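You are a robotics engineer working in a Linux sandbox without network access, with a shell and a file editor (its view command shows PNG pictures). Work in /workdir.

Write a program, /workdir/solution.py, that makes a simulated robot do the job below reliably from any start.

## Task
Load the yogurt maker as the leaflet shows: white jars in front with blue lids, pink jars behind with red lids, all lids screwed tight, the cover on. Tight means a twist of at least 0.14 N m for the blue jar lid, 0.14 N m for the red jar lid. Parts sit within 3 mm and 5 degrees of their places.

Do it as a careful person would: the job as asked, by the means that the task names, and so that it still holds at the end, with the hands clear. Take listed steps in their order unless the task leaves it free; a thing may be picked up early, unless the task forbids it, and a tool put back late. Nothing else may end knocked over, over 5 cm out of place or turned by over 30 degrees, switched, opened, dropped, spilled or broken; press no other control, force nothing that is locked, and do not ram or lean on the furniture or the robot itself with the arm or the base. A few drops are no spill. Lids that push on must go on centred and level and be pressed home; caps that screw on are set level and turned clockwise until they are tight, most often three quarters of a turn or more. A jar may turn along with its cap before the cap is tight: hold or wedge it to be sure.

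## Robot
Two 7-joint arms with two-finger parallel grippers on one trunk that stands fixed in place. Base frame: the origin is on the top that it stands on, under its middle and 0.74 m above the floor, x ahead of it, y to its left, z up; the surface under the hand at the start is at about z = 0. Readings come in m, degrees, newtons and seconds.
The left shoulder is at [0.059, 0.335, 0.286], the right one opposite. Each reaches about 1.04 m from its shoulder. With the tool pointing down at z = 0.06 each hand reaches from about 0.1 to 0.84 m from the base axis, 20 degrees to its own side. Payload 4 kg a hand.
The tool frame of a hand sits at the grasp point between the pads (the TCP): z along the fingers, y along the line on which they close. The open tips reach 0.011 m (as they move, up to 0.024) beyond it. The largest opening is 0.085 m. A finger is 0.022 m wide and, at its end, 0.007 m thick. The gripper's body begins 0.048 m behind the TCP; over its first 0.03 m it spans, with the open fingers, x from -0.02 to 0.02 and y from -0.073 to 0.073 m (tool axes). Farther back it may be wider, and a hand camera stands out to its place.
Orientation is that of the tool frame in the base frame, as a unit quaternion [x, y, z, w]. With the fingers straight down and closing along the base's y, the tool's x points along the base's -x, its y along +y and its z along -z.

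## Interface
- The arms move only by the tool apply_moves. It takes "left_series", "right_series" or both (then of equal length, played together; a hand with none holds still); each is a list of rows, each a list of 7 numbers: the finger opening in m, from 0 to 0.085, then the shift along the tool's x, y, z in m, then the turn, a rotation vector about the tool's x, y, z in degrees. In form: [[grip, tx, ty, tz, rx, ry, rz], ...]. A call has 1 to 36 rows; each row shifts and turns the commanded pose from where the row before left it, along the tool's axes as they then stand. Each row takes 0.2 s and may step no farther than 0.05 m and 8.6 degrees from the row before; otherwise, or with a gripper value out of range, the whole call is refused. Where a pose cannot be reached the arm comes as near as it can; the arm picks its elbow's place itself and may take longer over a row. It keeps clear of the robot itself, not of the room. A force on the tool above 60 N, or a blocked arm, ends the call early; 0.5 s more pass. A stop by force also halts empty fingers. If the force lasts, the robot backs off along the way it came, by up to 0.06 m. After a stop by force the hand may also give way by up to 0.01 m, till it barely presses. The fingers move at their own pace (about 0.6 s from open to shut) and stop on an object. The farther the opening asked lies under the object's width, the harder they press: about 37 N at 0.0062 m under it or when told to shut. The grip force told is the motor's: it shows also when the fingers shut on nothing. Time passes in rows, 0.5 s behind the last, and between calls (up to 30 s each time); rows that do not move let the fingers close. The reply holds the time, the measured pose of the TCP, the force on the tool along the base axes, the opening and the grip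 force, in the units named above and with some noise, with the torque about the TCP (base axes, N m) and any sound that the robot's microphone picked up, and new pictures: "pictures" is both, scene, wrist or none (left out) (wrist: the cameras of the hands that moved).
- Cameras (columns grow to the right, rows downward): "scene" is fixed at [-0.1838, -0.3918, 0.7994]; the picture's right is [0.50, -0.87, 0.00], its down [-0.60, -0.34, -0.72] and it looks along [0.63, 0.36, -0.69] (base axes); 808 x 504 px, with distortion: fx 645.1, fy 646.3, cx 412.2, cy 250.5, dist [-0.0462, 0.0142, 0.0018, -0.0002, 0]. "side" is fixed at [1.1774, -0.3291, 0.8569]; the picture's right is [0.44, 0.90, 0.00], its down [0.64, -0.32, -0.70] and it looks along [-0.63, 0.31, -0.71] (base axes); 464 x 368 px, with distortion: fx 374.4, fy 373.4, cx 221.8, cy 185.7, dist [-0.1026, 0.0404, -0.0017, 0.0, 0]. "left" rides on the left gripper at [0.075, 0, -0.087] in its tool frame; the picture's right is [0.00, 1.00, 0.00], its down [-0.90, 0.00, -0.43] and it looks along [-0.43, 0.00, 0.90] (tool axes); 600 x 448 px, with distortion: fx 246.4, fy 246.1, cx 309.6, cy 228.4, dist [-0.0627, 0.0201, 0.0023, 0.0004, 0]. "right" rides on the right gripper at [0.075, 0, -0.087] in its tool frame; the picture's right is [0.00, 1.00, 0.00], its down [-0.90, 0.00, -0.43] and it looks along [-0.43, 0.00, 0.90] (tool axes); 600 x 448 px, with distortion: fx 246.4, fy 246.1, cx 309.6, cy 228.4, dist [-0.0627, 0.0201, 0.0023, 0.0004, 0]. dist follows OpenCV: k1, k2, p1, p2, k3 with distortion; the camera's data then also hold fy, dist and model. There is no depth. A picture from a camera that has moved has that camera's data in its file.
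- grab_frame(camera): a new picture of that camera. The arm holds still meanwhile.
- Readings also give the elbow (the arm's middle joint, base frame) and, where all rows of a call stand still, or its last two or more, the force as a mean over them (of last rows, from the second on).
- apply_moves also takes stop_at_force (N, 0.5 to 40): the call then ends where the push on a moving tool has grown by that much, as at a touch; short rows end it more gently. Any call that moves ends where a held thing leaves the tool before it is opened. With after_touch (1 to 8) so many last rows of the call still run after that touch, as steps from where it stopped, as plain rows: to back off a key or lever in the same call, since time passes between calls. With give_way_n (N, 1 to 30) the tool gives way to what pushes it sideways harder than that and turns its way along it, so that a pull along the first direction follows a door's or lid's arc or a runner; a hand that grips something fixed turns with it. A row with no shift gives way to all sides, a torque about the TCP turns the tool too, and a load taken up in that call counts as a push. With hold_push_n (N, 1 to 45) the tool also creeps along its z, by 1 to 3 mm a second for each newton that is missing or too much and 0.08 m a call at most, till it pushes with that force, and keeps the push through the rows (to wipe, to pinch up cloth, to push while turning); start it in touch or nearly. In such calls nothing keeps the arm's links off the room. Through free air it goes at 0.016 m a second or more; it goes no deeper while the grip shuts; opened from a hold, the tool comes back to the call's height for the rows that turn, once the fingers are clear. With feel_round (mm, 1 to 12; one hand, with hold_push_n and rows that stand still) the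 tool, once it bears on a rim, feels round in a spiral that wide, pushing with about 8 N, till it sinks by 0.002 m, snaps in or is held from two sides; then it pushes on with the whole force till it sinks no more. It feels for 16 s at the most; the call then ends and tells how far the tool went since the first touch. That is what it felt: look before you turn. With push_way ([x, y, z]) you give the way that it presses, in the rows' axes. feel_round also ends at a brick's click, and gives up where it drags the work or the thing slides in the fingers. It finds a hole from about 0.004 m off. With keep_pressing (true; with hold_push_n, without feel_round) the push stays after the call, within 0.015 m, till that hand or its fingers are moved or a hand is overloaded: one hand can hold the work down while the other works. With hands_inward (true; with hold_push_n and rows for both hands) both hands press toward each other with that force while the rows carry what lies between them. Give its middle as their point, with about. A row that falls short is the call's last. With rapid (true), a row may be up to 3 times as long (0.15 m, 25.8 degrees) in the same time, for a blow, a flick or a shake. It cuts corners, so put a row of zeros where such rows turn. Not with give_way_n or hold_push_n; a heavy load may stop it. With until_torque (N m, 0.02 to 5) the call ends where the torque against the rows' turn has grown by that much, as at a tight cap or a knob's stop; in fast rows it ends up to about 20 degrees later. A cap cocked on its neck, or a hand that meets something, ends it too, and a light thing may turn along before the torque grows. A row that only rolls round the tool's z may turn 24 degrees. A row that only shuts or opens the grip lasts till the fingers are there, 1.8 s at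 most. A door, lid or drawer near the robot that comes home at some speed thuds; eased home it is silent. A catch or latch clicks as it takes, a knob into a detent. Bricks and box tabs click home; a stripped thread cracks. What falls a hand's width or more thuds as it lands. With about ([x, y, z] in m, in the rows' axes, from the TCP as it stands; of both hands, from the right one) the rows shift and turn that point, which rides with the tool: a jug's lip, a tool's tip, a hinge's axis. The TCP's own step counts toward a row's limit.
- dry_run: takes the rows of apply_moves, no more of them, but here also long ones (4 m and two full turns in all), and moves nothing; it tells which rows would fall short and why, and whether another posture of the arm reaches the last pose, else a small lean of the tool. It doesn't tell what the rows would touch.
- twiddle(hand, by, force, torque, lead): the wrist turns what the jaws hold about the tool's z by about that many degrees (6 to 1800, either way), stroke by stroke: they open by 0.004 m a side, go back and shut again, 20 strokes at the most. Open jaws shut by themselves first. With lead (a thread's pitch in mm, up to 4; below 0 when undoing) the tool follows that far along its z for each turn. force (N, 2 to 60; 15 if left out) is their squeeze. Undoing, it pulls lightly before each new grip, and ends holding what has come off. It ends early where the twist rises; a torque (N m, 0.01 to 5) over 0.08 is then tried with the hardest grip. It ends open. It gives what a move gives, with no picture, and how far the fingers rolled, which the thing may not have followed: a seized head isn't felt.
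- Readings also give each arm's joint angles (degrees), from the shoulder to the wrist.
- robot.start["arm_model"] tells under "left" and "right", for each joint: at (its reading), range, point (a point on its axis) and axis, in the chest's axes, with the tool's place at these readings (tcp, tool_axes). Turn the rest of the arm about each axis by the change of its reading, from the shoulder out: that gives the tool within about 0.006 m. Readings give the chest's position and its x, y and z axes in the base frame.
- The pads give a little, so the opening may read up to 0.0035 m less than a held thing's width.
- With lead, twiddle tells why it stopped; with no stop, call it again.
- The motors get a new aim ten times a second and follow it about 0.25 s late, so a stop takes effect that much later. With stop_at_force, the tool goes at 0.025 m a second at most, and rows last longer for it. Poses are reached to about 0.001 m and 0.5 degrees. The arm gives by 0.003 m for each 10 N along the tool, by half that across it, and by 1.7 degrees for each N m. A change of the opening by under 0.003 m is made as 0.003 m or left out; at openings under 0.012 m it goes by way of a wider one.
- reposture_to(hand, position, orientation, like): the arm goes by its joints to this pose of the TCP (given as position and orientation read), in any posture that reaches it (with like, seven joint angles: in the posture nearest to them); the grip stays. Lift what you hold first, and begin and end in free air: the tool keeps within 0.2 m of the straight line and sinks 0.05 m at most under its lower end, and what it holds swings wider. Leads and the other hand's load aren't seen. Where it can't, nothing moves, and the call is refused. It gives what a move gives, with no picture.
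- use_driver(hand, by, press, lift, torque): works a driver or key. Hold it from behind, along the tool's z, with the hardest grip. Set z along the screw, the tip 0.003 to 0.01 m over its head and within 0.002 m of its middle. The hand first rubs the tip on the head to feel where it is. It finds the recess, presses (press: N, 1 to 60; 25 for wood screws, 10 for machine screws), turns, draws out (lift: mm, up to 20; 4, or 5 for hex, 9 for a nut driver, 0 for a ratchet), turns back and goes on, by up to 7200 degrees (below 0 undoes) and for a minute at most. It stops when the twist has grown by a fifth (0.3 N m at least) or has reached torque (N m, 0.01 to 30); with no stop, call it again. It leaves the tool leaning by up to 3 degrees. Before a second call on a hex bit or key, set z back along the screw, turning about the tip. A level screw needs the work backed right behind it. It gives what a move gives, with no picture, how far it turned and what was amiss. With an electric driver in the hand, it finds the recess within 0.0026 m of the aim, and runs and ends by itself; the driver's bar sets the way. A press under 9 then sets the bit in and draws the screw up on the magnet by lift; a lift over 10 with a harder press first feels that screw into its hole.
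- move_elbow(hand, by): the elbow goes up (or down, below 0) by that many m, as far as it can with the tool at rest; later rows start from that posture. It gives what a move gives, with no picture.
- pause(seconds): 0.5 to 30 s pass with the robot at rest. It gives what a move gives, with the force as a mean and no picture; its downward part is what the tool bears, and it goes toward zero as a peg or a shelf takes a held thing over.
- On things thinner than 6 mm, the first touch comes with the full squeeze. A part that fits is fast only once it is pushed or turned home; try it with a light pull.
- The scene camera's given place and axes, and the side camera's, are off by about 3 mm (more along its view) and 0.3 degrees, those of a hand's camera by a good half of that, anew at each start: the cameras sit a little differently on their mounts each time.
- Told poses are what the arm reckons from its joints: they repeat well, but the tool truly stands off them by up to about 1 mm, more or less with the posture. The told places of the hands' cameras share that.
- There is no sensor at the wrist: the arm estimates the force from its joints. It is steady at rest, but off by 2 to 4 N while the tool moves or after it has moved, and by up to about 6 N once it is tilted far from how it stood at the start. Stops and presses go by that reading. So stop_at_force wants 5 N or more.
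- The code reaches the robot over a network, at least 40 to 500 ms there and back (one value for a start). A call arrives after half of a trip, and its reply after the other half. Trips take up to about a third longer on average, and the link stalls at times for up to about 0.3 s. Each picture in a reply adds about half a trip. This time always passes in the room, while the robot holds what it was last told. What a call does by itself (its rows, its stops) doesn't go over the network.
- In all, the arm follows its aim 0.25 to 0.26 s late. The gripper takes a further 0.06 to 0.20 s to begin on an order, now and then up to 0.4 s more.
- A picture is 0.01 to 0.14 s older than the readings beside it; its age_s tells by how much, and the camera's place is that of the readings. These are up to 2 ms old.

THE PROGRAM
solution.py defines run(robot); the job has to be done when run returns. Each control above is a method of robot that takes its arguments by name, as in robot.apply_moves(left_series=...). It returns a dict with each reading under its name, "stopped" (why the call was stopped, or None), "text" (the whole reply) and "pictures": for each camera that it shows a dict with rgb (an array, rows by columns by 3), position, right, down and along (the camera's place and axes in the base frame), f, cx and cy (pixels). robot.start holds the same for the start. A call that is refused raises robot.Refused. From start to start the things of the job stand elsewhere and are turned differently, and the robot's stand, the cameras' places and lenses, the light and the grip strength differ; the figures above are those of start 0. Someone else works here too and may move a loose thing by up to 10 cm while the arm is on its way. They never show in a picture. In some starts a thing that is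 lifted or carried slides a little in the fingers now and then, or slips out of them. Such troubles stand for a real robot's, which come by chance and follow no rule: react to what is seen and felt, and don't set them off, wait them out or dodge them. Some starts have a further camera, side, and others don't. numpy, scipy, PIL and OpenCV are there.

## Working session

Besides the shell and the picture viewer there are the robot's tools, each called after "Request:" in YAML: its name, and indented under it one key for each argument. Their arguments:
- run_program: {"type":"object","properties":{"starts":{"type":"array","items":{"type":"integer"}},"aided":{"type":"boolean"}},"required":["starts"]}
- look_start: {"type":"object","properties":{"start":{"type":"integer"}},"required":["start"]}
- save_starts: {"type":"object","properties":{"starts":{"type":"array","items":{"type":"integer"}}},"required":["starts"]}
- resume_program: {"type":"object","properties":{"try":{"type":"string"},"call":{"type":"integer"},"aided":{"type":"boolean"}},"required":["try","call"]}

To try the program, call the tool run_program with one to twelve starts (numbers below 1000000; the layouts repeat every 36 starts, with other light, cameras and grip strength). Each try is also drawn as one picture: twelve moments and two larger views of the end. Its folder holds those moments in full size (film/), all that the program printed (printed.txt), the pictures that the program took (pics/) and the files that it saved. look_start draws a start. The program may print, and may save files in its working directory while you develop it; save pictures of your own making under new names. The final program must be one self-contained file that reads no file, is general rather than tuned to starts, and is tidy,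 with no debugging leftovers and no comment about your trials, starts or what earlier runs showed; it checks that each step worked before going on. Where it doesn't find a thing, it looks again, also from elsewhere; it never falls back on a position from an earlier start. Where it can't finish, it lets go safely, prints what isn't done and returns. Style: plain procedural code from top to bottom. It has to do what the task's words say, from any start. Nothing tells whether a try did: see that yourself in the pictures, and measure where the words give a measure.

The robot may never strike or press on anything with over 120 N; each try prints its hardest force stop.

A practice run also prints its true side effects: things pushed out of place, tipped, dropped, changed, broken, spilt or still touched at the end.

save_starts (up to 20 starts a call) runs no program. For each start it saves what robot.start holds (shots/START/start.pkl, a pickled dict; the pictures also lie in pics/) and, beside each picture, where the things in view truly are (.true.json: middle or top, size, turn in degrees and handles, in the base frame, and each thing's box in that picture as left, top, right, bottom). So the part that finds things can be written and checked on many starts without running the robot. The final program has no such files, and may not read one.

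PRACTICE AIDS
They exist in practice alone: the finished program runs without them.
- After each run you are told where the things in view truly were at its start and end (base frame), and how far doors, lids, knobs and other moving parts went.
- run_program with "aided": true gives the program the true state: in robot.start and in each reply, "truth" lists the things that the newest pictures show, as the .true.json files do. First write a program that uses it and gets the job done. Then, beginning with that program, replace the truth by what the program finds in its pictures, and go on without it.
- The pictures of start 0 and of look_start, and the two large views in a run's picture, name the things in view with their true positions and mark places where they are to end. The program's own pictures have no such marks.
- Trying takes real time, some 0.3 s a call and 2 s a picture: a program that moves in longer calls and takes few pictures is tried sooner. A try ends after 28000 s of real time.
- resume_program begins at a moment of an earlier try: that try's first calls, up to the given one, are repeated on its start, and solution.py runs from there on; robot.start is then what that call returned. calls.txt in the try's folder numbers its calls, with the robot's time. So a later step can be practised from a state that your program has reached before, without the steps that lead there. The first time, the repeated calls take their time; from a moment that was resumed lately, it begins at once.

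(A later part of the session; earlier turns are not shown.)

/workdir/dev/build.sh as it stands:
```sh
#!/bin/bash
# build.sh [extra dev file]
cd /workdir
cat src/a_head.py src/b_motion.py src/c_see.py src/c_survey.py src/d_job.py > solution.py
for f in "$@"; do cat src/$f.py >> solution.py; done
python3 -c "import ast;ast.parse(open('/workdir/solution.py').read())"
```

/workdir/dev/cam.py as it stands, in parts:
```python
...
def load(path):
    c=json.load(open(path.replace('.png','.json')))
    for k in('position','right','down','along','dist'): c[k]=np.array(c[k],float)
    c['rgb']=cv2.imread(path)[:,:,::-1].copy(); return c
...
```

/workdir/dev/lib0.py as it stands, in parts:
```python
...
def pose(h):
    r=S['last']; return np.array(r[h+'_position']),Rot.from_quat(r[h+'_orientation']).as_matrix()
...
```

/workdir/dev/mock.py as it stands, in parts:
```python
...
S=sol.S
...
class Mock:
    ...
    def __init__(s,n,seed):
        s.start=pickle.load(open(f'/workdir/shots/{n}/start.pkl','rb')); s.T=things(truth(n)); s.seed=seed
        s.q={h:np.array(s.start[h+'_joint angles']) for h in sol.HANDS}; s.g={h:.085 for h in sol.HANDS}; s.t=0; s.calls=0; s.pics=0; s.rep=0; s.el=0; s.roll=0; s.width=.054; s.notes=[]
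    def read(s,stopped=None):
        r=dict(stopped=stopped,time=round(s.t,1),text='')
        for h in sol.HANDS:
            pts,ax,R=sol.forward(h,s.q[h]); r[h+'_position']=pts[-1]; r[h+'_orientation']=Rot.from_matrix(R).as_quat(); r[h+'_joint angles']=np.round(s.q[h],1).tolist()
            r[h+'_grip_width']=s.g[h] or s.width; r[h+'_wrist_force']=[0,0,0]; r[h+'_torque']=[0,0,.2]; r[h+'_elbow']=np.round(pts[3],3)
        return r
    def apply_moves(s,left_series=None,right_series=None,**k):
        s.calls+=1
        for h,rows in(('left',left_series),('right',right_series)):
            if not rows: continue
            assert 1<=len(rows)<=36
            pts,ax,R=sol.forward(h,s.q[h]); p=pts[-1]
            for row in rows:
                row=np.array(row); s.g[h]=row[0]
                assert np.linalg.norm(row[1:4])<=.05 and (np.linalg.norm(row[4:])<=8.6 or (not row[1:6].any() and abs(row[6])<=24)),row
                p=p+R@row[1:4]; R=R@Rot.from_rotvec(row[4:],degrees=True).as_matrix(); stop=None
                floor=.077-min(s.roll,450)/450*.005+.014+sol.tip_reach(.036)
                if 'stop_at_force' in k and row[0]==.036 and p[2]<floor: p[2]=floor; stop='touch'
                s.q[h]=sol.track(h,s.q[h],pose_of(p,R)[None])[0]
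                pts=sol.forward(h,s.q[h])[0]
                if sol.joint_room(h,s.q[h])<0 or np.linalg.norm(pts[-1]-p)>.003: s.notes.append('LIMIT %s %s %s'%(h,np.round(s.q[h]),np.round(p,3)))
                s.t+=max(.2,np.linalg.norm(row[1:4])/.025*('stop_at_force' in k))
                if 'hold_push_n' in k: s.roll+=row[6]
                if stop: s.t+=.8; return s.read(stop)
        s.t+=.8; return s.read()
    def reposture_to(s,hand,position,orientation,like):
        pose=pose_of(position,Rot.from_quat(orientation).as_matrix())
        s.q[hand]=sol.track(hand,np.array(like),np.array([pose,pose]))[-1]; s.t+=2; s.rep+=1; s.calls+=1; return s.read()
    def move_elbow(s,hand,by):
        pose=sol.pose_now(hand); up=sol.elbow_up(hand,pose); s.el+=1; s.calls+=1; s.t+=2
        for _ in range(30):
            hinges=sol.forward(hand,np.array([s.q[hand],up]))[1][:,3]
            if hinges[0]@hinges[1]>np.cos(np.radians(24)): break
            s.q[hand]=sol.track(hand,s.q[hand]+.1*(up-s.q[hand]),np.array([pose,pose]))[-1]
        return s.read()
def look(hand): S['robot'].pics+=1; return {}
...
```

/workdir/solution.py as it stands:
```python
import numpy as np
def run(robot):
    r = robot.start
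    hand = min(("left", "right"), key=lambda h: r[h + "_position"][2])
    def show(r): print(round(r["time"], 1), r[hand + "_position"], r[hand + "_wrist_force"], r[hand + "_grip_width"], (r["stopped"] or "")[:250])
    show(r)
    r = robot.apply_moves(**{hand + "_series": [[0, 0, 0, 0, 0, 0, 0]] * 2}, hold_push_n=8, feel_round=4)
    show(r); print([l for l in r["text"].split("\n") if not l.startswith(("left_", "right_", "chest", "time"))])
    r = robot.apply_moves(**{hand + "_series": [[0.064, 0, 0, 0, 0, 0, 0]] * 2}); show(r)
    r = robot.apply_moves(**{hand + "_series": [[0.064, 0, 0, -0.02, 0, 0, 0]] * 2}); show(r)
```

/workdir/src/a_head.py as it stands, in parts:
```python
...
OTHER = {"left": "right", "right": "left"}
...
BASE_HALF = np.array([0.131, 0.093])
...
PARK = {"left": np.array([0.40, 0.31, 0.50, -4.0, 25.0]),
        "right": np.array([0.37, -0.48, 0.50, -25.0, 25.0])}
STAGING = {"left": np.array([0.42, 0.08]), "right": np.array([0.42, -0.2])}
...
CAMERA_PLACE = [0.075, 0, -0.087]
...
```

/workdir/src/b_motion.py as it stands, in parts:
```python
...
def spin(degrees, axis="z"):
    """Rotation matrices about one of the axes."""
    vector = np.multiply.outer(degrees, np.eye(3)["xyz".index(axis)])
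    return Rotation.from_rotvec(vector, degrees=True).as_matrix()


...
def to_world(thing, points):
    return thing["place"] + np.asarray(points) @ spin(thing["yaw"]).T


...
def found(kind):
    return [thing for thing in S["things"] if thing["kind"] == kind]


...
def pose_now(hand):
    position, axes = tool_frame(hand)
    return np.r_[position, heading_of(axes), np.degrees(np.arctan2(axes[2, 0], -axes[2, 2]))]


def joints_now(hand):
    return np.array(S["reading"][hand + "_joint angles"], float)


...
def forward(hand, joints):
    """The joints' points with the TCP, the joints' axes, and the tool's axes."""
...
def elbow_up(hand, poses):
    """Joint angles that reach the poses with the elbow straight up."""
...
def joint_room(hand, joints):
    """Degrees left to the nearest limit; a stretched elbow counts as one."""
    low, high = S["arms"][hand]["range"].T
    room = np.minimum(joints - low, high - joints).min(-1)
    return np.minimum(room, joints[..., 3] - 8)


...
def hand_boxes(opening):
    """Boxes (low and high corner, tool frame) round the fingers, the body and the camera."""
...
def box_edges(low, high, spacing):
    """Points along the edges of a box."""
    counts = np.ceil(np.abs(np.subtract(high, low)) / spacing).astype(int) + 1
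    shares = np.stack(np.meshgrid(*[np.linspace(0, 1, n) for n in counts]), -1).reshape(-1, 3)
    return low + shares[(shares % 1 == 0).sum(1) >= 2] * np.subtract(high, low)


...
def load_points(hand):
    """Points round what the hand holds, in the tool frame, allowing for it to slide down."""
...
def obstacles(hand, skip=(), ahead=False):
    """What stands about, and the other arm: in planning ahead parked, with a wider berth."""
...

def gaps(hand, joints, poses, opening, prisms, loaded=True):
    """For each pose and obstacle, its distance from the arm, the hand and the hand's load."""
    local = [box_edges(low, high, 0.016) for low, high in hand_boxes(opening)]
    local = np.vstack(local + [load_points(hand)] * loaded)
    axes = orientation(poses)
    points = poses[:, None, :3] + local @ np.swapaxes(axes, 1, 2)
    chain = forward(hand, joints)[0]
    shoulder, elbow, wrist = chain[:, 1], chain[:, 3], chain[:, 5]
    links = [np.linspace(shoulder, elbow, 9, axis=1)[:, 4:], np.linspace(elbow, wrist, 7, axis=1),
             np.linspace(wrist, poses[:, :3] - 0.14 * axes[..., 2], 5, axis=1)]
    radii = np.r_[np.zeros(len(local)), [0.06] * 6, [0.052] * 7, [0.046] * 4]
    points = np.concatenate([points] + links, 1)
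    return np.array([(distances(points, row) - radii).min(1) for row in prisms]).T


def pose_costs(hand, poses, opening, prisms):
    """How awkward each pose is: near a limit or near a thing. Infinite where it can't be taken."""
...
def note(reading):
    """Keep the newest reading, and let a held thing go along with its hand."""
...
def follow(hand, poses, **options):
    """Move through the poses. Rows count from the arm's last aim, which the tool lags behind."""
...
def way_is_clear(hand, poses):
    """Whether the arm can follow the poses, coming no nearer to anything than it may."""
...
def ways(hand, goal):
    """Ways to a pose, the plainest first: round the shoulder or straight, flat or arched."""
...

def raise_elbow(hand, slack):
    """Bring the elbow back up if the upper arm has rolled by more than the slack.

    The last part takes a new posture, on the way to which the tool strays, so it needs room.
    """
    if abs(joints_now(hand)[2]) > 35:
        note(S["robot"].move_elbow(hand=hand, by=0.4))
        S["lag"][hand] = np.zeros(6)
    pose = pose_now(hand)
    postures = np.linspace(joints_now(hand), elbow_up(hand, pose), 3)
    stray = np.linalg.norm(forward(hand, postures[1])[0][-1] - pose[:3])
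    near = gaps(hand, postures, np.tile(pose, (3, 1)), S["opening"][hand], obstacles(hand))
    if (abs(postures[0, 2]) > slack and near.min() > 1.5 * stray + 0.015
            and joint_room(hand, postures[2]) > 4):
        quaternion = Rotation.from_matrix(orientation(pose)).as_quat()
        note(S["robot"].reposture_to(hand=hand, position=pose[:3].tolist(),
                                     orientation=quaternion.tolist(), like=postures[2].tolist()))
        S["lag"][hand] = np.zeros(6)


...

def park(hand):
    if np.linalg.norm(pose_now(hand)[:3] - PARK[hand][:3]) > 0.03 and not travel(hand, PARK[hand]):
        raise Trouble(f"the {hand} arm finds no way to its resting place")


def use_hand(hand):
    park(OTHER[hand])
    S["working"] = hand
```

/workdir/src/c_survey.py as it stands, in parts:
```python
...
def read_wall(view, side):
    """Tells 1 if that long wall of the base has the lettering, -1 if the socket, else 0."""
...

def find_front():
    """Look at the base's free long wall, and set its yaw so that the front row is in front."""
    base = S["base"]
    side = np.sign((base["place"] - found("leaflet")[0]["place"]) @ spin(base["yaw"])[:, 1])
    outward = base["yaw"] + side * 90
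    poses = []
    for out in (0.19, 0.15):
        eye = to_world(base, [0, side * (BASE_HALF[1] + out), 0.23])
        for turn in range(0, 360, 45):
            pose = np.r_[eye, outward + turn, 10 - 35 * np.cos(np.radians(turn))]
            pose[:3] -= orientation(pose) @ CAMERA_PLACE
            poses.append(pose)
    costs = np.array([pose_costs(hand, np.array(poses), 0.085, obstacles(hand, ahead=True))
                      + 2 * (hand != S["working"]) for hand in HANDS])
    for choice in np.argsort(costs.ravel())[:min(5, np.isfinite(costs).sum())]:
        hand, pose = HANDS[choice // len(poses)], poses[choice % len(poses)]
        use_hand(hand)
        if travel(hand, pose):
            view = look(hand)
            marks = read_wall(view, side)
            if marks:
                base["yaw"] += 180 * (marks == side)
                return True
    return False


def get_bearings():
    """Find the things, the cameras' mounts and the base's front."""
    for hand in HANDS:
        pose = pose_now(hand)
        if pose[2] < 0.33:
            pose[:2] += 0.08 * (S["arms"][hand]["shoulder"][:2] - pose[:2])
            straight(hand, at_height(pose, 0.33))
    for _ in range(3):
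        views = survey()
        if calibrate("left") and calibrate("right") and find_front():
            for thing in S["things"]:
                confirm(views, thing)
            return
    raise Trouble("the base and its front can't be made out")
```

```bash
cd /workdir; python3 - <<'E'
p='src/b_motion.py'; s=open(p).read()
s=s.replace('''def gaps(hand, joints, poses, opening, prisms, loaded=True):
    """For each pose and obstacle, its distance from the arm, the hand and the hand's load."""
    local = [box_edges(low, high, 0.016) for low, high in hand_boxes(opening)]
    local = np.vstack(local + [load_points(hand)] * loaded)
    axes = orientation(poses)
    points = poses[:, None, :3] + local @ np.swapaxes(axes, 1, 2)
    chain = forward(hand, joints)[0]
    shoulder, elbow, wrist = chain[:, 1], chain[:, 3], chain[:, 5]
    links = [np.linspace(shoulder, elbow, 9, axis=1)[:, 4:], np.linspace(elbow, wrist, 7, axis=1),
             np.linspace(wrist, poses[:, :3] - 0.14 * axes[..., 2], 5, axis=1)]
''','''def gaps(hand, joints, poses, opening, prisms, loaded=True):
    """For each posture and obstacle, its distance from the arm, the hand and the hand's load.

    The hand is taken to be at the poses or, with none, where the joints put it.
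    """
    chain, _, axes = forward(hand, joints)
    shoulder, elbow, wrist, tcp = np.moveaxis(chain[:, 1::2], 1, 0)
    if poses is not None:
        tcp, axes = poses[:, :3], orientation(poses)
    local = [box_edges(low, high, 0.016) for low, high in hand_boxes(opening)]
    local = np.vstack(local + [load_points(hand)] * loaded)
    points = tcp[:, None] + local @ np.swapaxes(axes, 1, 2)
    links = [np.linspace(shoulder, elbow, 9, axis=1)[:, 4:], np.linspace(elbow, wrist, 7, axis=1),
             np.linspace(wrist, tcp - 0.14 * axes[..., 2], 5, axis=1)]
''')
a=s.index('def raise_elbow('); b=s.index('def park(')
s=s[:a]+'''def go_by_joints(hand, goal):
    """Turn the joints to the goal's posture, if there is room for the tool to stray on the way."""
    postures = np.linspace(joints_now(hand), elbow_up(hand, goal), 15)
    way = forward(hand, postures)[0][:, -1]
    stray = np.linalg.norm(way - np.linspace(way[0], way[-1], len(way)), axis=1)
    near = gaps(hand, postures, None, S["opening"][hand], obstacles(hand)).min(1)
    if (near < 0.015 + stray / 2).any() or joint_room(hand, postures[-1]) < 4:
        return False
    quaternion = Rotation.from_matrix(orientation(goal)).as_quat()
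    S["lag"][hand] = np.zeros(6)
    with contextlib.suppress(S["robot"].Refused):
        note(S["robot"].reposture_to(hand=hand, position=goal[:3].tolist(),
                                     orientation=quaternion.tolist(), like=postures[-1].tolist()))
    return np.linalg.norm(pose_now(hand)[:3] - goal[:3]) < 0.015


def raise_elbow(hand, slack):
    """Bring the elbow back up if the upper arm has rolled by more than the slack."""
    if abs(joints_now(hand)[2]) > 35:
        S["lag"][hand] = np.zeros(6)
        note(S["robot"].move_elbow(hand=hand, by=0.4))
    if abs(joints_now(hand)[2]) > slack:
        go_by_joints(hand, pose_now(hand))


def go_direct(hand, goal):
    """Take the plainest clear way to a pose. Tells whether the hand got there."""
    for slack in (18, 4):
        raise_elbow(hand, slack)
        for way in ways(hand, goal):
            if way_is_clear(hand, way):
                return follow(hand, way) and np.linalg.norm(pose_now(hand)[:3] - goal[:3]) < 0.015
    return False


def travel(hand, goal):
    """Go to a pose through free air, if need be by high stops. Tells whether it got there."""
    if go_direct(hand, goal):
        return True
    stop = pose_now(hand)
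    stop[:2] += 0.2 * (STAGING[hand] - stop[:2])
    stop[2] = max(stop[2], 0.3)
    for stop in (stop, np.r_[STAGING[hand], 0.36, 0, goal[4]]):
        if not S["reading"]["stopped"] and go_direct(hand, stop) and go_direct(hand, goal):
            return True
    if S["held"] or S["reading"]["stopped"]:
        return False
    return go_by_joints(hand, PARK[hand]) and go_direct(hand, goal)


'''+s[b:]
open(p,'w').write(s)

p='src/c_survey.py'; s=open(p).read()
a=s.index('def find_front('); b=s.index('def get_bearings(')
s=s[:a]+'''def wall_poses(side, along, out):
    """Poses in which the camera looks at a long wall of the base from above a spot before it."""
    turns = np.arange(0, 360, 45)
    outward = S["base"]["yaw"] + np.degrees(np.arctan2(side * out, along))
    poses = np.c_[np.zeros((len(turns), 3)), outward + turns, 10 - 35 * np.cos(np.radians(turns))]
    eye = to_world(S["base"], [along, side * (BASE_HALF[1] + out), 0.23])
    poses[:, :3] = eye - orientation(poses) @ CAMERA_PLACE
    return poses


def find_front():
    """Look at the base's free long wall, and set its yaw so that the front row is in front."""
    base = S["base"]
    side = np.sign((base["place"] - found("leaflet")[0]["place"]) @ spin(base["yaw"])[:, 1])
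    for along, out in ((0, 0.19), (-0.1, 0.16), (0.1, 0.16), (0, 0.13), (-0.15, 0.12), (0.15, 0.12)):
        poses = wall_poses(side, along, out)
        for hand in (S["working"], OTHER[S["working"]]):
            costs = pose_costs(hand, poses, 0.085, obstacles(hand, ahead=True))
            if np.isfinite(costs.min()):
                use_hand(hand)
                marks = travel(hand, poses[costs.argmin()]) and read_wall(look(hand), side)
                if marks:
                    base["yaw"] += 180 * (marks == side)
                    return True
    return False


'''+s[b:]
open(p,'w').write(s)
p='dev/mock.py'; s=open(p).read()
s=s.replace("r[h+'_torque']=[0,0,.2]","r[h+'_torque']=[0,0,.2*s.push]").replace("s.notes=[]\n","s.notes=[]; s.push=0\n",1).replace("        s.calls+=1\n        for h,rows","        s.calls+=1; s.push='hold_push_n' in k\n        for h,rows")
s=s.replace("floor=.077-","floor=.0775-")
open(p,'w').write(s)
E
time python3 dev/mock.py 2>&1 | cut -c1-330
```

```text
0 cpu 7 sim 804 calls 336 pics 71 rep 15 el 5 r0:2 r0:2 l0:3 r0:1 r30:3 r15:4 r0:2 r0:3 r0:4 r0:1 r0:2 r0:2 l30:7  
1 cpu 7 sim 830 calls 342 pics 71 rep 16 el 5 l0:3 l0:2 r0:3 l0:2 r0:1 r30:4 r0:2 l0:4 l0:6 l0:1 l0:2 r15:3 l45:9 ['no way left [ 0.53  0.08  0.19 -2.   45.  ]->[ 0.4   0.31  0.5  -4.   25.  ]'] 
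2 cpu 7 sim 809 calls 335 pics 71 rep 16 el 1 r0:2 l0:3 l0:3 r0:1 r0:2 r0:3 r0:2 r0:4 r0:5 r0:1 r0:2 l0:2 r0:2  
3 cpu 6 sim 821 calls 337 pics 71 rep 12 el 4 l0:3 l0:2 l0:4 l0:0 r15:3 r30:4 r15:4 r0:3 r0:5 r15:2 l0:1 r0:2 l45:9  
4 cpu 6 sim 830 calls 341 pics 71 rep 18 el 4 r0:3 r0:2 l0:3 l0:1 r0:2 r15:2 r0:2 r0:3 l0:5 l0:1 l0:1 r0:2 l30:6  
5 cpu 6 sim 824 calls 335 pics 71 rep 11 el 2 l0:3 l0:2 l0:2 l0:1 r15:4 r45:6 r15:4 r0:3 r0:4 r15:2 l0:1 r0:3 l45:9  
6 cpu 6 sim 810 calls 338 pics 71 rep 15 el 5 r0:2 r0:2 r0:3 r0:0 r0:0 r15:2 r0:2 r0:3 l0:5 l0:1 l0:1 r0:2 l30:6  
7 cpu 6 sim 812 calls 334 pics 71 rep 15 el 3 r0:2 r0:2 r0:3 r0:0 r0:0 r15:2 r0:3 l0:4 r15:6 r0:1 r0:1 r0:2 l15:4  
8 cpu 7 sim 825 calls 341 pics 71 rep 16 el 5 l0:3 l0:2 r0:4 l0:2 r0:3 r45:5 r0:3 r15:4 r0:5 r0:1 r0:2 r30:4 l45:8  
9 cpu 6 sim 823 calls 337 pics 71 rep 12 el 3 l0:3 l0:3 r15:4 r15:2 l15:6 r45:6 l0:3 l0:3 l0:4 l0:1 r0:2 r30:4 l45:9  
10 cpu 6 sim 815 calls 336 pics 71 rep 15 el 3 r0:3 r0:3 l0:4 l0:0 l0:0 r15:3 r0:2 r0:3 l0:5 l0:1 l0:1 r0:2 l0:2  
11 cpu 6 sim 820 calls 339 pics 71 rep 14 el 6 l0:3 l0:2 l0:3 l0:1 r15:3 r30:3 r0:3 l0:4 l0:4 l0:1 r0:2 r30:6 l45:11  
12 cpu 6 sim 825 calls 339 pics 71 rep 14 el 5 l0:3 l0:2 l0:2 l0:1 r15:3 r45:7 r0:3 r0:3 l0:5 l0:1 r0:2 r15:3 l45:8 ['LIMIT left [ 83.  36.  67. 117. -71.  13.  36.] [0.569 0.086 0.213]'] 
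13 cpu 6 sim 813 calls 336 pics 71 rep 15 el 4 l0:3 l0:2 l0:3 l15:2 l0:2 r15:3 r0:3 r0:4 r15:5 r0:1 r0:1 r0:1 l30:6  
14 cpu 7 sim 831 calls 342 pics 71 rep 16 el 4 r0:2 r0:3 l0:3 r0:1 r0:0 l0:2 r0:3 l0:4 r0:6 r0:2 l0:2 r0:4 r0:1  
15 cpu 5 sim 804 calls 335 pics 71 rep 13 el 4 r0:3 r0:2 r0:3 r0:0 r0:0 r30:5 r0:3 r0:3 l0:5 l0:1 r0:2 r15:2 l45:10  
16 cpu 6 sim 839 calls 339 pics 71 rep 12 el 3 l0:3 l0:2 r0:3 l0:1 r15:3 r30:5 r15:4 r0:3 r0:4 r15:2 r0:2 r0:1 l45:8  
17 cpu 7 sim 840 calls 340 pics 71 rep 15 el 2 r0:3 r0:2 r0:3 r0:1 l0:2 r-15:4 r0:2 r0:3 r0:4 l15:4 l0:3 l30:5 r0:2  
18 cpu 6 sim 821 calls 341 pics 71 rep 19 el 3 r0:3 l0:3 l0:4 l0:0 l0:0 r0:1 r0:2 r0:4 l0:5 l0:1 l0:1 r0:2 r30:6  
19 cpu 6 sim 815 calls 336 pics 71 rep 13 el 4 l0:3 l0:2 l0:2 l0:1 r15:3 r45:5 l0:3 l0:3 l0:5 l0:1 r0:2 r30:4 l45:10  
20 cpu 7 sim 815 calls 336 pics 71 rep 13 el 3 l0:3 l0:3 r0:3 l0:1 r0:1 r30:3 r0:3 r0:3 r0:4 r0:1 r0:1 r15:2 l30:6  
21 cpu 6 sim 830 calls 339 pics 71 rep 12 el 5 l0:3 l0:3 r0:3 l0:1 r15:3 r45:5 l0:3 l0:3 l0:4 l0:1 r0:2 r30:4 l45:9  
22 cpu 6 sim 819 calls 339 pics 71 rep 15 el 6 r0:3 r0:3 r15:6 r0:0 r0:1 r30:4 l0:2 l0:3 r0:4 r0:1 r0:1 r0:1 l30:6  
23 cpu 8 sim 826 calls 340 pics 71 rep 19 el 2 r0:3 l0:3 l-15:5 r0:1 r0:0 l0:2 r0:3 r0:4 r-15:8 r0:1 r0:2 l0:2 r0:2  
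24 cpu 7 sim 807 calls 331 pics 71 rep 11 el 2 l0:3 l0:3 l0:5 l0:1 r0:1 r45:5 r0:3 r0:3 l0:5 l0:1 r0:2 r15:3 l45:9  
25 cpu 7 sim 833 calls 341 pics 71 rep 19 el 4 r0:2 r0:2 r0:3 r0:1 r0:2 l0:2 l0:3 l0:3 r15:7 r0:1 l0:2 l0:2 r0:2  
26 cpu 6 sim 847 calls 343 pics 71 rep 14 el 5 l0:3 l0:2 r0:3 l0:2 r15:3 r45:8 l0:4 l0:3 l0:5 l0:1 r0:2 r0:1 l45:9  
27 cpu 6 sim 830 calls 344 pics 71 rep 18 el 6 l0:3 l0:2 l0:4 l0:0 r0:1 r30:4 l0:2 l0:3 r0:4 r0:1 r0:1 r0:1 l30:6  
28 cpu 5 sim 834 calls 340 pics 71 rep 16 el 3 l0:3 l0:2 l0:3 l0:0 r15:3 r45:6 l0:4 l0:3 l0:4 l0:1 r0:2 r30:4 l45:9  
29 cpu 7 sim 845 calls 342 pics 71 rep 17 el 5 l15:3 l0:2 l0:3 r-30:6 l15:7 l-15:6 l0:3 l0:3 r0:6 l0:2 l0:2 r-30:8 r0:2  
30 cpu 8 sim 837 calls 341 pics 71 rep 19 el 3 r0:2 r0:2 r0:3 l15:4 r-15:4 r-15:13 r0:3 r0:4 l0:4 l15:3 l0:3 r-15:6 r0:1  
31 cpu 7 sim 819 calls 338 pics 71 rep 19 el 1 r0:2 r0:3 l-15:6 l0:0 r0:2 r0:1 r0:2 r0:3 r0:4 l0:2 l0:1 l15:4 r0:2  
32 cpu 9 sim 836 calls 344 pics 71 rep 18 el 7 r0:2 r0:2 l0:5 l0:0 l15:5 r-15:7 r0:3 r0:3 r15:6 l0:2 l0:2 l55:20 r0:2 ['LIMIT left [ 53.  -2. -12. 119.  -9.   8.  10.] [ 0.259 -0.15   0.386]', 'LIMIT left [ 40.  -1. -31. 119.  41.  11. -47.] [ 0.263 -0.143  0.38 ]', 'LIMIT left [ 35.  -0. -42. 119.  64.  19. -77.] [ 0.266 -0.136
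33 cpu 7 sim 845 calls 343 pics 71 rep 16 el 4 l0:3 l0:2 r0:3 l0:2 r15:3 r45:6 l0:3 l0:3 l0:4 l0:1 r0:2 r30:4 l45:9 ['no way left [ 0.59  0.09  0.19 -4.   45.  ]->[ 0.4   0.31  0.5  -4.   25.  ]'] 
34 cpu 8 sim 824 calls 338 pics 71 rep 17 el 4 r0:2 r0:2 r0:3 r-15:4 l0:3 r-15:4 r0:2 r0:3 r0:4 r0:3 l0:3 r-30:10 r0:1  
35 cpu 6 sim 834 calls 340 pics 71 rep 17 el 2 l0:4 l0:2 r0:3 l0:2 r15:3 r45:6 l0:3 l0:3 l0:4 l0:1 l15:3 r0:2 l45:10  
real	1m57.723s
user	3m52.661s
sys	0m0.117s
```

```bash
cd /workdir; dev/build.sh log
```

```text
(no output)
```

Request:
run_program:
  starts: [1,30,32,12,29,35]
  aided: true

```text
start 1: the program ran to its end; ended at 1181 s after 590 calls; force stops 0; side effects: none; picture: runs/024_start1/film.png
truly, at the start (base frame, m): yogurt maker base middle [0.54, 0.082, 0.027], turned -2.0 degrees; white yogurt jar middle [0.336, -0.062, 0.033], turned -92.0 degrees; white yogurt jar middle [0.305, 0.19, 0.033], turned 0.0 degrees; white yogurt jar middle [0.192, -0.138, 0.033], turned -8.0 degrees; pink yogurt jar middle [0.313, 0.104, 0.033], turned -16.0 degrees; pink yogurt jar middle [0.256, 0.002, 0.033], turned 4.0 degrees; pink yogurt jar middle [0.216, 0.132, 0.033], turned -18.0 degrees; clear cover middle [0.888, 0.08, 0.039], turned -3.0 degrees; blue jar lid middle [0.416, -0.117, 0.007], turned -16.0 degrees; blue jar lid middle [0.607, -0.088, 0.007], turned -26.0 degrees; blue jar lid middle [0.786, -0.163, 0.007], turned -21.0 degrees; red jar lid middle [0.52, -0.082, 0.007], turned -2.0 degrees; red jar lid middle [0.622, -0.184, 0.007], turned 31.0 degrees; red jar lid middle [0.89, -0.116, 0.007], turned -30.0 degrees; yogurt maker leaflet middle [0.557, 0.337, 0.133], turned 0.0 degrees
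truly, at the end (base frame, m): yogurt maker base middle [0.54, 0.083, 0.027], turned -2.0 degrees; white yogurt jar middle [0.614, 0.043, 0.051], turned -69.0 degrees; white yogurt jar middle [0.462, 0.047, 0.051], turned -152.0 degrees; white yogurt jar middle [0.538, 0.046, 0.051], turned -15.0 degrees; pink yogurt jar middle [0.54, 0.121, 0.051], turned 66.0 degrees; pink yogurt jar middle [0.617, 0.119, 0.051], turned -50.0 degrees; pink yogurt jar middle [0.464, 0.122, 0.051], turned -93.0 degrees; clear cover middle [0.543, 0.083, 0.089], turned -1.0 degrees; blue jar lid middle [0.614, 0.043, 0.079], turned -122.0 degrees; blue jar lid middle [0.538, 0.046, 0.079], turned -160.0 degrees; blue jar lid middle [0.462, 0.047, 0.079], turned 149.0 degrees; red jar lid middle [0.617, 0.119, 0.079], turned -168.0 degrees; red jar lid middle [0.54, 0.121, 0.079], turned -15.0 degrees; red jar lid middle [0.464, 0.122, 0.079], turned -112.0 degrees; yogurt maker leaflet middle [0.557, 0.337, 0.133], turned 0.0 degrees
A red lid is down on its jar, but its twist read only 0.08 N m.
A red lid is down on its jar, but its twist read only 0.08 N m.
A blue lid is down on its jar, but its twist read only 0.04 N m.
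A blue lid is down on its jar, but its twist read only 0.02 N m.
[585 t1166] confirm base False q0.43 [0.5377 0.0817 0.    ] err [-0.9  0.4  0. ] yaw 0.6
[585 t1166] PUT False cover None off [-0.2 -0.3] yaw -0.2
[586 t1170] no travel left [8.77000e-01 8.00000e-02 1.88000e-01 3.57752e+02 4.50000e+01]
Stopped: the cover can't be set down. Not done: cover.
[586 t1170] no travel left [8.77000e-01 8.00000e-02 1.88000e-01 3.57752e+02 4.50000e+01]

start 30: the program ran to its end; ended at 901 s after 360 calls; force stops 0; side effects: none; picture: runs/024_start30/film.png
truly, at the start (base frame, m): yogurt maker base middle [0.399, -0.27, 0.027], turned -90.0 degrees; white yogurt jar middle [0.281, -0.058, 0.033], turned 82.0 degrees; white yogurt jar middle [0.449, 0.033, 0.033], turned -55.0 degrees; white yogurt jar middle [0.191, 0.048, 0.033], turned -111.0 degrees; pink yogurt jar middle [0.443, -0.091, 0.033], turned -84.0 degrees; pink yogurt jar middle [0.347, 0.068, 0.033], turned -83.0 degrees; pink yogurt jar middle [0.476, 0.13, 0.033], turned -112.0 degrees; clear cover middle [0.42, -0.567, 0.039], turned -86.0 degrees; blue jar lid middle [0.23, -0.141, 0.007], turned -99.0 degrees; blue jar lid middle [0.244, -0.316, 0.007], turned -85.0 degrees; blue jar lid middle [0.268, -0.471, 0.007], turned -81.0 degrees; red jar lid middle [0.232, -0.221, 0.007], turned 178.0 degrees; red jar lid middle [0.255, -0.395, 0.007], turned -90.0 degrees; red jar lid middle [0.16, -0.536, 0.007], turned -60.0 degrees; yogurt maker leaflet middle [0.643, -0.151, 0.133], turned -91.0 degrees
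truly, at the end (base frame, m): yogurt maker base middle [0.399, -0.27, 0.027], turned -90.0 degrees; white yogurt jar middle [0.281, -0.058, 0.033], turned 82.0 degrees; white yogurt jar middle [0.449, 0.033, 0.033], turned -55.0 degrees; white yogurt jar middle [0.191, 0.048, 0.033], turned -111.0 degrees; pink yogurt jar middle [0.438, -0.195, 0.051], turned -98.0 degrees; pink yogurt jar middle [0.437, -0.346, 0.051], turned 58.0 degrees; pink yogurt jar middle [0.438, -0.27, 0.051], turned -119.0 degrees; clear cover middle [0.42, -0.567, 0.039], turned -86.0 degrees; blue jar lid middle [0.23, -0.141, 0.007], turned -99.0 degrees; blue jar lid middle [0.244, -0.316, 0.007], turned -85.0 degrees; blue jar lid middle [0.268, -0.471, 0.007], turned -81.0 degrees; red jar lid middle [0.246, -0.224, 0.007], turned -97.0 degrees; red jar lid middle [0.255, -0.395, 0.007], turned -90.0 degrees; red jar lid middle [0.16, -0.536, 0.007], turned -60.0 degrees
[88 t182] STOP stopped in row 4 (left hand): the held thing left the tool; the commanded pose is now the measured one
[88 t183] no travel left [  0.437  -0.342   0.13  -59.674  15.   ]
[88 t183] PUT False red lid 5 off [-132.3   66.8] yaw 38.5
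[100 t198] search 6 []
[114 t247] not felt to rest foot 0.0953
[120 t270] not felt to rest foot 0.0968
[120 t270] PUT False red lid 5 off [ 1.6 -0.1] yaw 29.9
[137 t298] search 6 []
[151 t348] not felt to rest foot 0.0955
[157 t371] not felt to rest foot 0.0965
[157 t371] PUT False red lid 5 off [ 2.  -0.9] yaw 30.0
[174 t398] search 6 []
[188 t448] not felt to rest foot 0.0953
[194 t471] not felt to rest foot 0.0965
[194 t471] PUT False red lid 5 off [0.1 0.5] yaw 30.3
[212 t503] search 6 []
[226 t551] not felt to rest foot 0.0948
[232 t574] not felt to rest foot 0.0960
[232 t574] PUT False red lid 5 off [-1.7  0.9] yaw 30.1
[249 t602] search 6 []
[263 t652] not felt to rest foot 0.0946
[269 t675] not felt to rest foot 0.0948
[269 t675] PUT False red lid 5 off [1.  1.3] yaw 30.0
[286 t702] search 6 []
[300 t751] not felt to rest foot 0.0956
[306 t774] not felt to rest foot 0.0952
[306 t774] PUT False red lid 5 off [-0.4  1.6] yaw 30.5
[323 t801] search 6 []
[337 t849] not felt to rest foot 0.0960
[343 t872] not felt to rest foot 0.0954
[343 t872] PUT False red lid 5 off [1.5 1.1] yaw 29.9
[360 t900] search 6 []
Stopped: no red lid could be brought to its place. Not done: red lid, red lid, red lid, white jar, white jar, white jar, blue lid, blue lid, blue lid, cover.

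start 32: the program ran to its end; ended at 1453 s after 651 calls; force stops 0; side effects: none; picture: runs/024_start32/film.png
truly, at the start (base frame, m): yogurt maker base middle [0.365, -0.1, 0.027], turned -90.0 degrees; white yogurt jar middle [0.272, 0.088, 0.033], turned -82.0 degrees; white yogurt jar middle [0.466, 0.12, 0.033], turned -108.0 degrees; white yogurt jar middle [0.255, 0.293, 0.033], turned -96.0 degrees; pink yogurt jar middle [0.377, 0.096, 0.033], turned -97.0 degrees; pink yogurt jar middle [0.149, 0.155, 0.033], turned -77.0 degrees; pink yogurt jar middle [0.338, 0.317, 0.033], turned -110.0 degrees; clear cover middle [0.393, -0.441, 0.039], turned -87.0 degrees; blue jar lid middle [0.126, -0.096, 0.007], turned -94.0 degrees; blue jar lid middle [0.214, -0.169, 0.007], turned -98.0 degrees; blue jar lid middle [0.151, -0.321, 0.007], turned -97.0 degrees; red jar lid middle [0.227, -0.09, 0.007], turned -92.0 degrees; red jar lid middle [0.247, -0.286, 0.007], turned -79.0 degrees; red jar lid middle [0.234, -0.408, 0.007], turned -118.0 degrees; yogurt maker leaflet middle [0.637, -0.054, 0.133], turned -88.0 degrees
truly, at the end (base frame, m): yogurt maker base middle [0.366, -0.1, 0.027], turned -90.0 degrees; white yogurt jar middle [0.328, -0.176, 0.051], turned 51.0 degrees; white yogurt jar middle [0.328, -0.1, 0.051], turned -76.0 degrees; white yogurt jar middle [0.329, -0.024, 0.051], turned 68.0 degrees; pink yogurt jar middle [0.404, -0.1, 0.051], turned -127.0 degrees; pink yogurt jar middle [0.403, -0.175, 0.051], turned -51.0 degrees; pink yogurt jar middle [0.403, -0.024, 0.051], turned 179.0 degrees; clear cover middle [0.367, -0.099, 0.085], turned 90.0 degrees; blue jar lid middle [0.328, -0.176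, 0.079], turned 66.0 degrees; blue jar lid middle [0.328, -0.1, 0.079], turned 174.0 degrees; blue jar lid middle [0.329, -0.024, 0.079], turned -127.0 degrees; red jar lid middle [0.404, -0.1, 0.079], turned 103.0 degrees; red jar lid middle [0.403, -0.175, 0.079], turned -173.0 degrees; red jar lid middle [0.403, -0.024, 0.079], turned -117.0 degrees
[73 t163] confirm pink jar False q0.00 [0.3368 0.3174 0.    ] err [-11.2 -64.6   0. ]
[74 t166] PICK False pink jar left 0 0 0.0764
[88 t187] search 6 []
[111 t244] STOP stopped in row 6 (left hand): the held thing left the tool; the commanded pose is now the measured one
[112 t248] PICK False red lid left 278 0 0.0
[124 t265] search 6 []
A red lid is down on its jar, but its twist read only 0.09 N m.
A red lid is down on its jar, but its twist read only -0.01 N m.
A red lid is down on its jar, but its twist read only 0.06 N m.

start 12: the program ran to its end; ended at 979 s after 487 calls; force stops 0; side effects: none; picture: runs/024_start12/film.png
truly, at the start (base frame, m): yogurt maker base middle [0.584, 0.059, 0.027], turned -5.0 degrees; white yogurt jar middle [0.396, -0.076, 0.033], turned 6.0 degrees; white yogurt jar middle [0.321, 0.093, 0.033], turned -17.0 degrees; white yogurt jar middle [0.216, -0.102, 0.033], turned -23.0 degrees; pink yogurt jar middle [0.398, 0.071, 0.033], turned -3.0 degrees; pink yogurt jar middle [0.314, -0.099, 0.033], turned -1.0 degrees; pink yogurt jar middle [0.22, -0.013, 0.033], turned -8.0 degrees; clear cover middle [0.902, 0.082, 0.039], turned 166.0 degrees; blue jar lid middle [0.488, -0.118, 0.007], turned 1.0 degrees; blue jar lid middle [0.67, -0.121, 0.007], turned 12.0 degrees; blue jar lid middle [0.823, -0.147, 0.007], turned 14.0 degrees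; red jar lid middle [0.567, -0.102, 0.007], turned 19.0 degrees; red jar lid middle [0.745, -0.095, 0.007], turned 0.0 degrees; red jar lid middle [0.945, -0.073, 0.007], turned -4.0 degrees; yogurt maker leaflet middle [0.542, 0.321, 0.133], turned 2.0 degrees
truly, at the end (base frame, m): yogurt maker base middle [0.643, -0.029, 0.027], turned 14.0 degrees; white yogurt jar middle [0.686, -0.095, 0.078], turned 63.0 degrees; white yogurt jar middle [0.726, -0.047, 0.051], turned -19.0 degrees; white yogurt jar middle [0.577, -0.084, 0.051], turned 4.0 degrees; pink yogurt jar middle [0.707, 0.026, 0.051], turned 65.0 degrees; pink yogurt jar middle [0.633, 0.007, 0.051], turned 53.0 degrees; pink yogurt jar middle [0.559, -0.01, 0.051], turned -22.0 degrees; clear cover middle [0.902, 0.082, 0.039], turned 166.0 degrees; blue jar lid middle [0.726, -0.047, 0.079], turned -114.0 degrees; blue jar lid middle [0.668, -0.122, 0.085], turned -16.0 degrees; blue jar lid middle [0.823, -0.147, 0.007], turned 14.0 degrees; red jar lid middle [0.707, 0.026, 0.079], turned 22.0 degrees; red jar lid middle [0.633, 0.007, 0.079], turned -14.0 degrees; red jar lid middle [0.559, -0.01, 0.079], turned -159.0 degrees; yogurt maker leaflet middle [0.542, 0.321, 0.133], turned 2.0 degrees
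[43 t89] confirm pink jar False q0.00 [0.3973 0.0722 0.    ] err [41.3 80.2  0. ]
[44 t91] PICK False pink jar left 338 0 0.0764
[56 t105] search 6 []
A red lid is down on its jar, but its twist read only 0.02 N m.
A red lid is down on its jar, but its twist read only 0.10 N m.
A blue lid is down on its jar, but its twist read only -0.02 N m.
[465 t910] not felt to rest foot 0.0972
[471 t932] not felt to rest foot 0.0947
[471 t932] PUT False blue lid 1 off [-0.4 -5.1] yaw 47.8
[477 t953] not felt to rest foot 0.1049
Stopped: the blue lid can't be set down. Not done: blue lid, blue lid, cover.
[483 t971] not felt to rest foot 0.0961

start 29: the program ran to its end; ended at 657 s after 334 calls; force stops 0; side effects: none; picture: runs/024_start29/film.png
truly, at the start (base frame, m): yogurt maker base middle [0.345, -0.221, 0.027], turned -91.0 degrees; white yogurt jar middle [0.201, -0.01, 0.033], turned -59.0 degrees; white yogurt jar middle [0.466, 0.074, 0.033], turned -99.0 degrees; white yogurt jar middle [0.139, 0.148, 0.033], turned -98.0 degrees; pink yogurt jar middle [0.346, -0.028, 0.033], turned -96.0 degrees; pink yogurt jar middle [0.284, 0.081, 0.033], turned -58.0 degrees; pink yogurt jar middle [0.455, 0.199, 0.033], turned -120.0 degrees; clear cover middle [0.382, -0.522, 0.039], turned -99.0 degrees; blue jar lid middle [0.186, -0.099, 0.007], turned -96.0 degrees; blue jar lid middle [0.204, -0.258, 0.007], turned -97.0 degrees; blue jar lid middle [0.138, -0.43, 0.007], turned -76.0 degrees; red jar lid middle [0.203, -0.184, 0.007], turned -91.0 degrees; red jar lid middle [0.198, -0.349, 0.007], turned -99.0 degrees; red jar lid middle [0.135, -0.528, 0.007], turned -101.0 degrees; yogurt maker leaflet middle [0.614, -0.106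, 0.133], turned -90.0 degrees
truly, at the end (base frame, m): yogurt maker base middle [0.345, -0.221, 0.027], turned -91.0 degrees; white yogurt jar middle [0.201, -0.01, 0.033], turned -59.0 degrees; white yogurt jar middle [0.466, 0.074, 0.033], turned -99.0 degrees; white yogurt jar middle [0.139, 0.148, 0.033], turned -98.0 degrees; pink yogurt jar middle [0.383, -0.297, 0.051], turned -177.0 degrees; pink yogurt jar middle [0.384, -0.146, 0.051], turned -103.0 degrees; pink yogurt jar middle [0.382, -0.223, 0.051], turned -170.0 degrees; clear cover middle [0.382, -0.522, 0.039], turned -99.0 degrees; blue jar lid middle [0.186, -0.099, 0.007], turned -96.0 degrees; blue jar lid middle [0.204, -0.258, 0.007], turned -97.0 degrees; blue jar lid middle [0.138, -0.43, 0.007], turned -76.0 degrees; red jar lid middle [0.383, -0.297, 0.079], turned 53.0 degrees; red jar lid middle [0.198, -0.349, 0.007], turned -99.0 degrees; red jar lid middle [0.204, -0.573, 0.007], turned 164.0 degrees
A red lid is down on its jar, but its twist read only 0.04 N m.
[181 t361] STOP stopped in row 4 (right hand): the held thing left the tool; the commanded pose is now the measured one
[181 t361] TEXT heard: thud
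[181 t362] no travel right [  0.384  -0.218   0.13   51.316 -30.   ]
[181 t362] PUT False red lid 4 off [-183.  -291.9] yaw 47.6
[194 t380] search 6 []
[199 t397] confirm red lid False q0.38 [ 0.203  -0.5717  0.    ] err [-0.6  1.5  0. ] TILT 180
[200 t399] PICK False red lid right 315 0 0.0739
[214 t420] search 6 []
[219 t438] confirm red lid False q0.38 [ 0.2031 -0.5713  0.    ] err [-0.7  1.5  0. ] TILT 180
[220 t440] PICK False red lid right 315 0 0.0739
[234 t459] search 6 []
[239 t477] confirm red lid False q0.40 [ 0.2029 -0.5716  0.    ] err [-0.8  1.3  0. ] TILT 180
[240 t478] PICK False red lid right 315 0 0.0739
[254 t498] search 6 []
[259 t516] confirm red lid False q0.38 [ 0.2028 -0.5713  0.    ] err [-0.8  1.5  0. ] TILT 180
[260 t518] PICK False red lid right 315 0 0.0739
[274 t540] search 6 []
[279 t558] confirm red lid False q0.38 [ 0.2031 -0.5713  0.    ] err [-0.7  1.2  0. ] TILT 180
[280 t560] PICK False red lid right 315 0 0.0739
[294 t580] search 6 []
[299 t597] confirm red lid False q0.42 [ 0.2029 -0.5717  0.    ] err [-1.   1.8  0. ] TILT 180
[300 t599] PICK False red lid right 315 0 0.0739
[314 t618] search 6 []
[319 t635] confirm red lid False q0.42 [ 0.2031 -0.5715  0.    ] err [-0.9  1.6  0. ] TILT 180
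[320 t637] PICK False red lid right 315 0 0.0739
[334 t657] search 6 []
Stopped: no red lid could be brought to its place. Not done: red lid, red lid, white jar, white jar, white jar, blue lid, blue lid, blue lid, cover.

start 35: the program ran to its end; ended at 1110 s after 568 calls; force stops 0; side effects: none; picture: runs/024_start35/film.png
truly, at the start (base frame, m): yogurt maker base middle [0.616, 0.098, 0.027], turned -177.0 degrees; white yogurt jar middle [0.4, -0.006, 0.033], turned -8.0 degrees; white yogurt jar middle [0.328, 0.178, 0.033], turned 3.0 degrees; white yogurt jar middle [0.368, -0.134, 0.033], turned -16.0 degrees; pink yogurt jar middle [0.4, 0.094, 0.033], turned 7.0 degrees; pink yogurt jar middle [0.307, 0.018, 0.033], turned -7.0 degrees; pink yogurt jar middle [0.221, 0.19, 0.033], turned 24.0 degrees; clear cover middle [0.928, 0.075, 0.039], turned 3.0 degrees; blue jar lid middle [0.48, -0.113, 0.007], turned -52.0 degrees; blue jar lid middle [0.661, -0.081, 0.007], turned 6.0 degrees; blue jar lid middle [0.694, -0.205, 0.007], turned -101.0 degrees; red jar lid middle [0.579, -0.093, 0.007], turned -18.0 degrees; red jar lid middle [0.748, -0.119, 0.007], turned 17.0 degrees; red jar lid middle [0.941, -0.086, 0.007], turned 18.0 degrees; yogurt maker leaflet middle [0.619, 0.325, 0.133], turned 3.0 degrees
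truly, at the end (base frame, m): yogurt maker base middle [0.616, 0.098, 0.027], turned -177.0 degrees; white yogurt jar middle [0.615, 0.136, 0.051], turned -34.0 degrees; white yogurt jar middle [0.537, 0.132, 0.051], turned -132.0 degrees; white yogurt jar middle [0.69, 0.141, 0.051], turned 180.0 degrees; pink yogurt jar middle [0.694, 0.065, 0.051], turned -147.0 degrees; pink yogurt jar middle [0.618, 0.061, 0.051], turned 141.0 degrees; pink yogurt jar middle [0.541, 0.056, 0.051], turned -157.0 degrees; clear cover middle [0.617, 0.097, 0.085], turned 3.0 degrees; blue jar lid middle [0.69, 0.141, 0.079], turned 81.0 degrees; blue jar lid middle [0.615, 0.136, 0.079], turned -85.0 degrees; blue jar lid middle [0.537, 0.132, 0.079], turned 94.0 degrees; red jar lid middle [0.694, 0.065, 0.079], turned 58.0 degrees; red jar lid middle [0.618, 0.061, 0.079], turned 71.0 degrees; red jar lid middle [0.541, 0.056, 0.079], turned 169.0 degrees
[334 t645] confirm blue lid False q0.31 [0.6899 0.1418 0.0775] err [-0.7  0.5  0.5]
[471 t894] confirm blue lid False q0.28 [0.5359 0.1308 0.0775] err [1.7 1.4 0.5]
[519 t1009] not felt to rest foot 0.1022
[525 t1023] not felt to rest foot 0.1041
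[525 t1023] PUT False cover None off [ 0.1 -2.7] yaw -0.1
[548 t1062] search 6 []
```

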